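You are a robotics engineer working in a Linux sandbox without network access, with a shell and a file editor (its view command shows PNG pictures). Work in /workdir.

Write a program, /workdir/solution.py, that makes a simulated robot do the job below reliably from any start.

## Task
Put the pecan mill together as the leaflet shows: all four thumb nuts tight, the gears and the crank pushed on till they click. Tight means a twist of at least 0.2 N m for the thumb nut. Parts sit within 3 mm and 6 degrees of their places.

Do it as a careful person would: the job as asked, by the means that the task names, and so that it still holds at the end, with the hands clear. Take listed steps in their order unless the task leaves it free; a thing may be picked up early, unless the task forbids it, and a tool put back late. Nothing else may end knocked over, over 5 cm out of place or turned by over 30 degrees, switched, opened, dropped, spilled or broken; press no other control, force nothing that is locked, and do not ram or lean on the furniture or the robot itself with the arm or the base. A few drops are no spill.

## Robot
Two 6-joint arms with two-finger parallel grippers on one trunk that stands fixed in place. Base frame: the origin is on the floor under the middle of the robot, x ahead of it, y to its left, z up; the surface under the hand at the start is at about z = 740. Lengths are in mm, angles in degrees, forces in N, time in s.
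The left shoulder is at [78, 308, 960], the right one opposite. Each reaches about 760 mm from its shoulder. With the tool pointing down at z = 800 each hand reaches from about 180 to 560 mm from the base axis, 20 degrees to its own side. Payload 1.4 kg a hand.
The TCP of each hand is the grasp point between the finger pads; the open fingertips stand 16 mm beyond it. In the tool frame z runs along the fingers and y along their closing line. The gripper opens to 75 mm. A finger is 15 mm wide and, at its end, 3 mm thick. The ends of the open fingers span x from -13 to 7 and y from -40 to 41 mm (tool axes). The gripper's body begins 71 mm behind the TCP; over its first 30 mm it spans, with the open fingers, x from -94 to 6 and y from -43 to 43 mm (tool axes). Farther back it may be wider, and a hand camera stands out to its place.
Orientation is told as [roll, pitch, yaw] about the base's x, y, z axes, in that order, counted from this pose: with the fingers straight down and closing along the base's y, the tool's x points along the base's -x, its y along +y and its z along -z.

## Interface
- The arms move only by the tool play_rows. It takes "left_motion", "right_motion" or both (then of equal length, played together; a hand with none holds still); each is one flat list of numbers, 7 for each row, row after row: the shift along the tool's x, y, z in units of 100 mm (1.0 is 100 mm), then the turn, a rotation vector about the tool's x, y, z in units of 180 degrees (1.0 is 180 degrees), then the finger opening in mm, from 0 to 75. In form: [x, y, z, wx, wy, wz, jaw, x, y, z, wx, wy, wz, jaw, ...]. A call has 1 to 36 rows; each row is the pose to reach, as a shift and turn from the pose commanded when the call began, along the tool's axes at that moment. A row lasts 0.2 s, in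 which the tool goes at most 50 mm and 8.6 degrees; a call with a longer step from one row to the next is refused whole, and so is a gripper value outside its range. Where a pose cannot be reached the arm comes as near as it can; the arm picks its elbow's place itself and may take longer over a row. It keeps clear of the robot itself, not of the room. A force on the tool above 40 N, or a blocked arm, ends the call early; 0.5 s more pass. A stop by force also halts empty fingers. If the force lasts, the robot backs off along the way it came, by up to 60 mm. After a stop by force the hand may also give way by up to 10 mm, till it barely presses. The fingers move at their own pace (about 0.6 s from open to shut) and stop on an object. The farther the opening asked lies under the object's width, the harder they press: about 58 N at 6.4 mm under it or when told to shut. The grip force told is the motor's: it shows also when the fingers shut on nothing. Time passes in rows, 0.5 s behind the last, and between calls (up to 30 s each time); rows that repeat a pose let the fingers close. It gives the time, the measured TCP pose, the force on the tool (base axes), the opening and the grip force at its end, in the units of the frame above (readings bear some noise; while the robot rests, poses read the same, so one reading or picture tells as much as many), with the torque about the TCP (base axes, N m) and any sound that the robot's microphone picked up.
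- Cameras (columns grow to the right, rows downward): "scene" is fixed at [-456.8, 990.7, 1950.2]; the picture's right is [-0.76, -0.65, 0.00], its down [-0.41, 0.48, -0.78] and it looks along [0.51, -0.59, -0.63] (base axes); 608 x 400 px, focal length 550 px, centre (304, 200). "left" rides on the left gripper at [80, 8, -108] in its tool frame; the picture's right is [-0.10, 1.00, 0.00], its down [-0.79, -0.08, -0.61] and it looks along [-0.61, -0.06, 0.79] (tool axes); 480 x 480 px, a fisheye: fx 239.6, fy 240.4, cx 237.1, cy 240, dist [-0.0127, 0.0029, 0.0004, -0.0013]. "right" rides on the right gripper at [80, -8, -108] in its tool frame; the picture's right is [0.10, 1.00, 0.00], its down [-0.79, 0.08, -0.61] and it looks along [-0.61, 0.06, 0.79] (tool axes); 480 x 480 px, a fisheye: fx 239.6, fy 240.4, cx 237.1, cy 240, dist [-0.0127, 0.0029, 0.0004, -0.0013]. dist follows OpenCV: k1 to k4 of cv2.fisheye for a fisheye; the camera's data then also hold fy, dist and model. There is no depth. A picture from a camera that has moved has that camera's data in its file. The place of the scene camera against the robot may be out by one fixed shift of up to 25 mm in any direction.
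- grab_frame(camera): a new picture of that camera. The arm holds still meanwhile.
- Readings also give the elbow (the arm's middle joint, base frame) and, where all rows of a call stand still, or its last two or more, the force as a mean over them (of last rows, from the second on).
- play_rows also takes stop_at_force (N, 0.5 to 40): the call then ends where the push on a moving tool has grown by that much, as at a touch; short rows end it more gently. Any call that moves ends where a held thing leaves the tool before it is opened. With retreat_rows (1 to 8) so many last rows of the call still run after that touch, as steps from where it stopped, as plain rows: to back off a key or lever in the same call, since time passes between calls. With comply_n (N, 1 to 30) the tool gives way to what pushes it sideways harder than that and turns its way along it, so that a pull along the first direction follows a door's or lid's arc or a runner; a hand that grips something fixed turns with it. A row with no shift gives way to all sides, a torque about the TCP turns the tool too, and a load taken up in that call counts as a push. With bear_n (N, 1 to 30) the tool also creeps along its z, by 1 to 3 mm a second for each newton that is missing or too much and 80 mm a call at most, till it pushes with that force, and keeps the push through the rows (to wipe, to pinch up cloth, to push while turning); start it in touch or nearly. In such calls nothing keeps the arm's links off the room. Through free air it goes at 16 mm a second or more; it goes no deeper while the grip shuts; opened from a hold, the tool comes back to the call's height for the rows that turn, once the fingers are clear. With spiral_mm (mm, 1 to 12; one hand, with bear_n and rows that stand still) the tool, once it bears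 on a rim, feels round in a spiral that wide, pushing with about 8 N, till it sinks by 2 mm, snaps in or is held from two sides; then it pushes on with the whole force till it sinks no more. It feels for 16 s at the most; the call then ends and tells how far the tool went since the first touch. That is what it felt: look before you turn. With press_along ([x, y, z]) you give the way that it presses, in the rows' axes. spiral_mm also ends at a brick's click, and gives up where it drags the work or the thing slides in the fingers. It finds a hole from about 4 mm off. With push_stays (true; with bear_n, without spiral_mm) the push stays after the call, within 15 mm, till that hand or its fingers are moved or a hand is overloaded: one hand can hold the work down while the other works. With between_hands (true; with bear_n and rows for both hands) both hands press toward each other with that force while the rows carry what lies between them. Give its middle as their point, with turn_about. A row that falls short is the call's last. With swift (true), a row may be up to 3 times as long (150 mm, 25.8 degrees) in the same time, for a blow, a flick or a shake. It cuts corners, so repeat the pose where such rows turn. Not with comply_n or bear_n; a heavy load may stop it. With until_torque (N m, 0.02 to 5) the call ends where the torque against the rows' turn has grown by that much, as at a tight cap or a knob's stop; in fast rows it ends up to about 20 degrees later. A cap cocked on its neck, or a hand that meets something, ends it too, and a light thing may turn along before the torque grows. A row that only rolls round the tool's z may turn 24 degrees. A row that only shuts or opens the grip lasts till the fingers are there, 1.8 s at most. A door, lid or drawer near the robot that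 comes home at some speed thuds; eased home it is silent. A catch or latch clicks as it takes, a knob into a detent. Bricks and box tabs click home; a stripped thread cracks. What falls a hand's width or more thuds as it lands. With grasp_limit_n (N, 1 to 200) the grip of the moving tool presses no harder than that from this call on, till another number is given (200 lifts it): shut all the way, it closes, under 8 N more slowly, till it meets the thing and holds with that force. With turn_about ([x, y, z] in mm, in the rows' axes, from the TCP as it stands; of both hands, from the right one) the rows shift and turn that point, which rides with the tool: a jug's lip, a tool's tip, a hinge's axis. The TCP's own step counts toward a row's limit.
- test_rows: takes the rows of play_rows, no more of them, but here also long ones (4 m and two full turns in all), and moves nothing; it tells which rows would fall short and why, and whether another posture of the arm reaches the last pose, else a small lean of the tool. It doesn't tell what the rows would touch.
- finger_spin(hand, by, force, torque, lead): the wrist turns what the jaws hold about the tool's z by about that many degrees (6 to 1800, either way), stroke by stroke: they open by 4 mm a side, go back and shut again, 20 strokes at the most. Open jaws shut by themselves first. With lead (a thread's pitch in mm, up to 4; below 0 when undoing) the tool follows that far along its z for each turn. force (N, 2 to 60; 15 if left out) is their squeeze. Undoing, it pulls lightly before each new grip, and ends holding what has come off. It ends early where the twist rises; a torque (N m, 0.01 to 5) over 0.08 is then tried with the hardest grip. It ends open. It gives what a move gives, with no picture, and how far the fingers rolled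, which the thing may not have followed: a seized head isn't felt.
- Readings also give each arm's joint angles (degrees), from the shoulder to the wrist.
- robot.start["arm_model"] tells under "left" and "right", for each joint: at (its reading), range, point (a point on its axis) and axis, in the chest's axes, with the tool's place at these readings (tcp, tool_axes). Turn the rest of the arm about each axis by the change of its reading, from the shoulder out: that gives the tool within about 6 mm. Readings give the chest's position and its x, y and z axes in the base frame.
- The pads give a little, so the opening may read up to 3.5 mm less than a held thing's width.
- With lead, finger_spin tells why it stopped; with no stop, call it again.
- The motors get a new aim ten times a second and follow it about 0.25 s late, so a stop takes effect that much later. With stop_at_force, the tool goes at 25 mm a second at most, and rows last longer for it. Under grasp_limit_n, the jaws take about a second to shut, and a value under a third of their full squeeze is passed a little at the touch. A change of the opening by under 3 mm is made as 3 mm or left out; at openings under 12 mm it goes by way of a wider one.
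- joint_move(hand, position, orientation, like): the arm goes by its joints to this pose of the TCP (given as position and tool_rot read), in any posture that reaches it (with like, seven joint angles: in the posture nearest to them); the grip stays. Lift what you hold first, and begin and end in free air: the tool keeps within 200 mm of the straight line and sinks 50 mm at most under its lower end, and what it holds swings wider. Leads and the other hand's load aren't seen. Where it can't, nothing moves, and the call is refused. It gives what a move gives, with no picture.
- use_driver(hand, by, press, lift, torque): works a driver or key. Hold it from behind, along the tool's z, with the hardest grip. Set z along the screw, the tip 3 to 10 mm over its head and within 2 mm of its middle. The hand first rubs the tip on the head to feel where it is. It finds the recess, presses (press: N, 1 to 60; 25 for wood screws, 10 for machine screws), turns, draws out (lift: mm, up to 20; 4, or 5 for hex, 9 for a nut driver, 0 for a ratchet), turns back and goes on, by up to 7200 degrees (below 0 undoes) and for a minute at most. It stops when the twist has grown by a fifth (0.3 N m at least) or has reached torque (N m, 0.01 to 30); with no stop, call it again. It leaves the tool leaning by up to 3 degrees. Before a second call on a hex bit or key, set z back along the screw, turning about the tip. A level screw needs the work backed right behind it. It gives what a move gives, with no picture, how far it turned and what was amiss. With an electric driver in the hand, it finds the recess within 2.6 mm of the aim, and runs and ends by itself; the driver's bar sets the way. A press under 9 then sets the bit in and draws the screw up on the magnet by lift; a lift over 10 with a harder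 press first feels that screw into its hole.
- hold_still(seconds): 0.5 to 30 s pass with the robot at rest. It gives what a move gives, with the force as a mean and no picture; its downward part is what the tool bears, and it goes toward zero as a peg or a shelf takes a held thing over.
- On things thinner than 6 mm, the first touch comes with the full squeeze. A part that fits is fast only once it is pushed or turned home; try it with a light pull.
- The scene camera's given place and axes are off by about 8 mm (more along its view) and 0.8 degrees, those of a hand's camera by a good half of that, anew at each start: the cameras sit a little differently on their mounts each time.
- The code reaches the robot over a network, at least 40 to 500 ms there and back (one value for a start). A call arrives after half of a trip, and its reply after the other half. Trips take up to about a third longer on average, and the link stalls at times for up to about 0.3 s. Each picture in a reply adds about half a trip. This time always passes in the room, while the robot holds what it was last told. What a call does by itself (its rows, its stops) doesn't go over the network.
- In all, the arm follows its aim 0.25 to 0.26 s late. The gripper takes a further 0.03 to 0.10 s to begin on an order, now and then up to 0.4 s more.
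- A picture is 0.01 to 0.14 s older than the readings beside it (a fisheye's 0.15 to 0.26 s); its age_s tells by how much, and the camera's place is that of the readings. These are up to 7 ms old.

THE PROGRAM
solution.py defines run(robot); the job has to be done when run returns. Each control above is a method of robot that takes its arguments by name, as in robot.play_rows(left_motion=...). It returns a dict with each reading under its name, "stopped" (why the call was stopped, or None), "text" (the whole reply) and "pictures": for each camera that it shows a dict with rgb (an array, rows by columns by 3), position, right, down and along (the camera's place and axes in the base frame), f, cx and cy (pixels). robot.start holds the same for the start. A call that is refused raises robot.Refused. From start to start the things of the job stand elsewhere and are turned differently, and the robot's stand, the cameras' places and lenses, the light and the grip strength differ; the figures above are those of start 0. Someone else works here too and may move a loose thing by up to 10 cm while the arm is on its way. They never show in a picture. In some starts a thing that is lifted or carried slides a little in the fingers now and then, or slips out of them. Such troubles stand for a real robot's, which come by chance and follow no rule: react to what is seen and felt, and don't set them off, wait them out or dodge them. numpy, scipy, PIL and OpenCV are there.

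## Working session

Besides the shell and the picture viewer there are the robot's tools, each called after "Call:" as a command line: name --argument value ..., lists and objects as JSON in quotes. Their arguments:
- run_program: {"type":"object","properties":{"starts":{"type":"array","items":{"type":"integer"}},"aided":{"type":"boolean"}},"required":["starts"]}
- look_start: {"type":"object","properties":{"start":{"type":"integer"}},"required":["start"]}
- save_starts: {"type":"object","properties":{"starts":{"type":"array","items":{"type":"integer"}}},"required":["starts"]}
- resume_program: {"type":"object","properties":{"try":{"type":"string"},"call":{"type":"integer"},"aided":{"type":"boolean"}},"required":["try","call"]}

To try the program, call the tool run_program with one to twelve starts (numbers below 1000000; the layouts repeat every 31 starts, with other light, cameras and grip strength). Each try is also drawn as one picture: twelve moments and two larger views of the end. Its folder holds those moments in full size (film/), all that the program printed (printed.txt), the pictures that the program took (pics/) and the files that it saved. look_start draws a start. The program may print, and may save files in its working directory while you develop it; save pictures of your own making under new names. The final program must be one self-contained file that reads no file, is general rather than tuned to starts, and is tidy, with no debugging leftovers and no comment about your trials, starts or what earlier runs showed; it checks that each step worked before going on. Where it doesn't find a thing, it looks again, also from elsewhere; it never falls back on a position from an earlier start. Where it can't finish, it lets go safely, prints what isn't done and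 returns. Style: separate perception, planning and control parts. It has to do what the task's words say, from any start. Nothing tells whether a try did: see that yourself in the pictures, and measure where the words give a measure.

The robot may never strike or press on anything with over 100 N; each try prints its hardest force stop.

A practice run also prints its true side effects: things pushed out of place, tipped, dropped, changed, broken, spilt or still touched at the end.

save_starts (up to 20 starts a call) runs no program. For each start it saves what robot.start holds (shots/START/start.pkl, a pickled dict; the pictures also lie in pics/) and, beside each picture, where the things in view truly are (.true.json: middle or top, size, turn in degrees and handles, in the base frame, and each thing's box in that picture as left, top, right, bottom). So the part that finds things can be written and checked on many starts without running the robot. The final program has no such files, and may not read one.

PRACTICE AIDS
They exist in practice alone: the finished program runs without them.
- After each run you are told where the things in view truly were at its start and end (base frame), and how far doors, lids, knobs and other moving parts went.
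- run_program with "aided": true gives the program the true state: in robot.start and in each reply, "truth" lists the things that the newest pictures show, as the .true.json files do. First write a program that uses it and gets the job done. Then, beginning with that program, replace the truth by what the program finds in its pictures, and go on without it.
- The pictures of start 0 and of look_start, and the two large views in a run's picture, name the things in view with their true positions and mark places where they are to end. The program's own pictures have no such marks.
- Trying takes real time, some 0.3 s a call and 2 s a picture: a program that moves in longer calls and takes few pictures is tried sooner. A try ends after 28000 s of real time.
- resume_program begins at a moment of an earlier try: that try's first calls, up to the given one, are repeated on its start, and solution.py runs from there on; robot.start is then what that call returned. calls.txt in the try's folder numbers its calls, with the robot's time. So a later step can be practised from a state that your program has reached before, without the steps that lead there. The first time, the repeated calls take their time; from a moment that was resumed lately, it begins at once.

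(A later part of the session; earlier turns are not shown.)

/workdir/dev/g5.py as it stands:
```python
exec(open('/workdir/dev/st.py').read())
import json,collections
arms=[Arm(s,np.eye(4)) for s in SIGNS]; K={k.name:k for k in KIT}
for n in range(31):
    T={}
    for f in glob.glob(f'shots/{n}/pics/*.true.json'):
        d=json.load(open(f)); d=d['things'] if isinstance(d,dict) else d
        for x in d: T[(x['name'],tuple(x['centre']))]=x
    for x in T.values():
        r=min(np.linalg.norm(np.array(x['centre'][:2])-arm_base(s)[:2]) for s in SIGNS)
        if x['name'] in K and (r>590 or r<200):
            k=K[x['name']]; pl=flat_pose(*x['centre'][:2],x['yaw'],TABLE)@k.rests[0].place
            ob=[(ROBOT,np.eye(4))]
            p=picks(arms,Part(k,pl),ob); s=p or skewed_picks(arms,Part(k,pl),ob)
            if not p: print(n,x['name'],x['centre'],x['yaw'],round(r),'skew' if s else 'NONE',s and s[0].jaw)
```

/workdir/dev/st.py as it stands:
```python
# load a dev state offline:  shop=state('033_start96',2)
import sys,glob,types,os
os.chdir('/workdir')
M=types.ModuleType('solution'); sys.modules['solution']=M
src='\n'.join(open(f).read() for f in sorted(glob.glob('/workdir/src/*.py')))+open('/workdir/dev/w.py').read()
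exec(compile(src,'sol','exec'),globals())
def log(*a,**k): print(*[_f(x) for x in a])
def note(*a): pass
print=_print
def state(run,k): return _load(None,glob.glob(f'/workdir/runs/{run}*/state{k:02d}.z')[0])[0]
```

View /tmp/o.jpg

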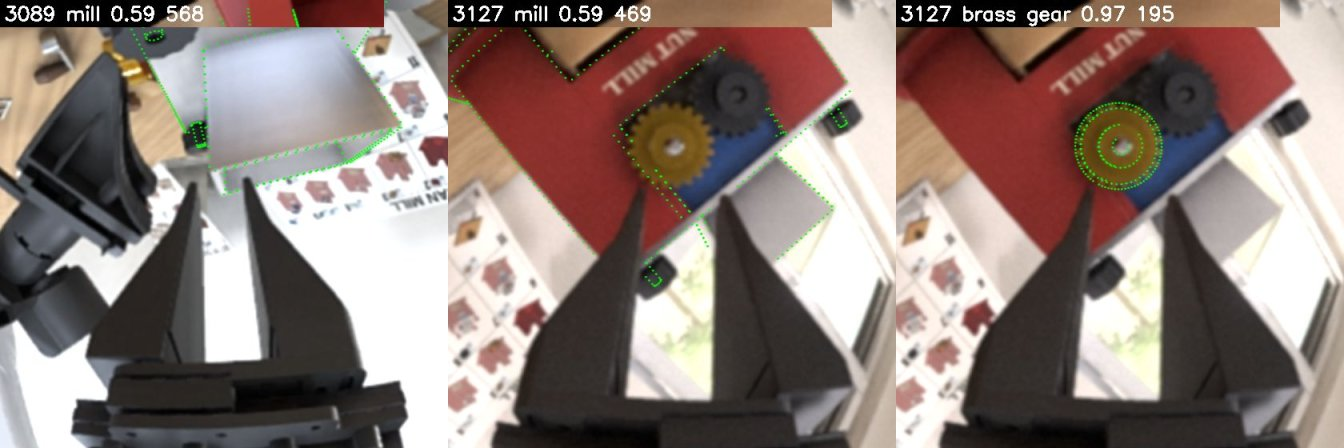

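```bash
cd /workdir; grep -h "TROUBLE" runs/03[78]_*/log.txt | sed -E 's/^ *[0-9]+ //' | cut -c1-150 | sort | uniq -c | sort -rn | head -50; grep -h -A1 "hand over" runs/03[78]_*/log.txt | grep -c "hand over"; python3 dev/g5.py
```

```text
     12 TROUBLE there is no room for the catch box @clear_away>set_aside
      8 TROUBLE the mill is not where it was @trials>take_aim>look_at_mill
      6 TROUBLE there is no room for the thumb nut @clear_away>set_aside
      6 TROUBLE the thumb nut has slid in the fingers @put_in>insert>take_aim
      6 TROUBLE the thumb nut does not come tight @screw_down
      6 TROUBLE the right hand finds no way @clear_away>set_aside>lay_down>go
      6 TROUBLE the crank is not where it was @put_in>fetch>regrasp>hand_over>close_in
      6 TROUBLE no hand can bring the thumb nut to its place @put_in>fetch
      4 TROUBLE there is no room for the catch box @stand_mill>set_aside
      4 TROUBLE the thumb nut is not to be found @put_in>fetch
      4 TROUBLE the thumb nut has slid in the fingers @trials>take_aim
      4 TROUBLE the right hand finds no way @put_in>insert>go
      4 TROUBLE the catch box cannot be taken anew @put_in>fetch>regrasp
      4 TROUBLE no hand can bring the white bearing to its place @put_in>fetch
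      4 TROUBLE no hand can bring the silver roller to its place @put_in>fetch
      3 TROUBLE the thumb nut is not where it was @put_in>fetch>take>close_in
      3 TROUBLE the mill's frame is not to be found @recover>locate_mill
      3 TROUBLE the fingers have missed the brass gear @stand_mill>move_aside>take>close_in
      3 TROUBLE the fingers have missed the black roller @put_in>fetch>regrasp>hand_over>close_in
      3 TROUBLE the catch box is not where it was @put_in>fetch>take>close_in
      3 TROUBLE no hand can bring the white bearing to its place @trials>fetch
      2 TROUBLE the white bearing has slid in the fingers @trials>take_aim
      2 TROUBLE the white bearing does not go in @trials>put_in>insert
      2 TROUBLE the thumb nut lies a little elsewhere @put_in>fetch>take>close_in
      2 TROUBLE the silver roller lies a little elsewhere @put_in>fetch>take>close_in
      2 TROUBLE the right arm stopped: stopped in row 6 (right hand): the force on the tool passed its limit at 53 N (the readings are from after the stop); t
      2 TROUBLE the right arm stopped: stopped in row 6 (right hand): the force on the tool passed its limit at 46 N (the readings are from after the stop); t
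      2 TROUBLE the right arm is too short @trials>arrive>glide>follow>straining
      2 TROUBLE the fingers have missed the silver roller @put_in>fetch>regrasp>hand_over>close_in
      2 TROUBLE the fingers have missed the mill @stand_mill>drag>grasp_mill
      2 TROUBLE the catch box is not where it was @stand_mill>move_aside>take>close_in
      2 TROUBLE the brass gear has slid in the fingers @put_in>insert>take_aim
      1 TROUBLE there is no room for the catch box @stand_mill>move_aside>set_aside
      1 TROUBLE the white bearing is not where it was @trials>fetch>take>close_in
      1 TROUBLE the white bearing has slid in the fingers @trials>put_in>insert>take_aim
      1 TROUBLE the white bearing does not go in @put_in>insert
      1 TROUBLE the thumb nut lies a little elsewhere @trials>fetch>take>close_in
      1 TROUBLE the thumb nut is not where it was @trials>fetch>take>close_in
      1 TROUBLE the thumb nut is not where it was @screw_down>confirm
      1 TROUBLE the right arm stopped: stopped in row 6 (right hand): the force on the tool passed its limit at 51 N (the readings are from after the stop); t
      1 TROUBLE the right arm stopped: stopped in row 6 (right hand): the force on the tool passed its limit at 50 N (the readings are from after the stop); t
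      1 TROUBLE the right arm stopped: stopped in row 6 (right hand): the force on the tool passed its limit at 48 N (the readings are from after the stop); t
      1 TROUBLE the right arm stopped: stopped in row 5 (right hand): the force on the tool passed its limit at 54 N (the readings are from after the stop); t
      1 TROUBLE the right arm stopped: stopped in row 33 (right hand): the held thing left the tool; the commanded pose is now the measured one @trials>fetch>
      1 TROUBLE the right arm stopped: stopped in row 26 (right hand): the held thing left the tool; the commanded pose is now the measured one @trials>fetch>
      1 TROUBLE the right arm stopped: stopped in row 20 (right hand): the arm was blocked; the commanded pose is now the measured one @put_in>insert>go>trave
      1 TROUBLE the right arm stopped: stopped in row 12 (right hand): the force on the tool passed its limit at 44 N (the readings are from after the stop); 
      1 TROUBLE the right arm stopped: out of reach @trials>fetch>regrasp>hand_over>go>travel>follow>play
      1 TROUBLE the right arm stopped: out of reach @put_in>press_home>lean>play
      1 TROUBLE the right arm stopped: out of reach @put_in>fetch>regrasp>lay_down>go>travel>follow>play
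29
0 blue bearing [719.0, 88.0, 757.0] 103.0 692 skew 38.4
2 white bearing [173.0, 321.0, 752.0] -68.0 115 NONE []
5 white bearing [680.0, 389.0, 752.0] 103.0 626 skew 38.4
15 white bearing [661.0, 400.0, 752.0] 119.0 609 skew 31.2
15 thumb nut [722.0, -41.0, 748.0] 72.0 711 NONE []
19 blue bearing [725.0, 467.0, 757.0] -37.0 686 skew 38.4
22 blue bearing [759.0, 515.0, 757.0] 87.0 731 skew 52.8
22 thumb nut [746.0, -153.0, 748.0] 62.0 702 NONE []
25 black gear [645.0, -90.0, 750.0] 133.0 622 skew 41.2
26 blue bearing [791.0, 319.0, 757.0] 12.0 731 skew 31.2
27 blue bearing [657.0, 382.0, 757.0] -77.0 603 skew 38.4
```

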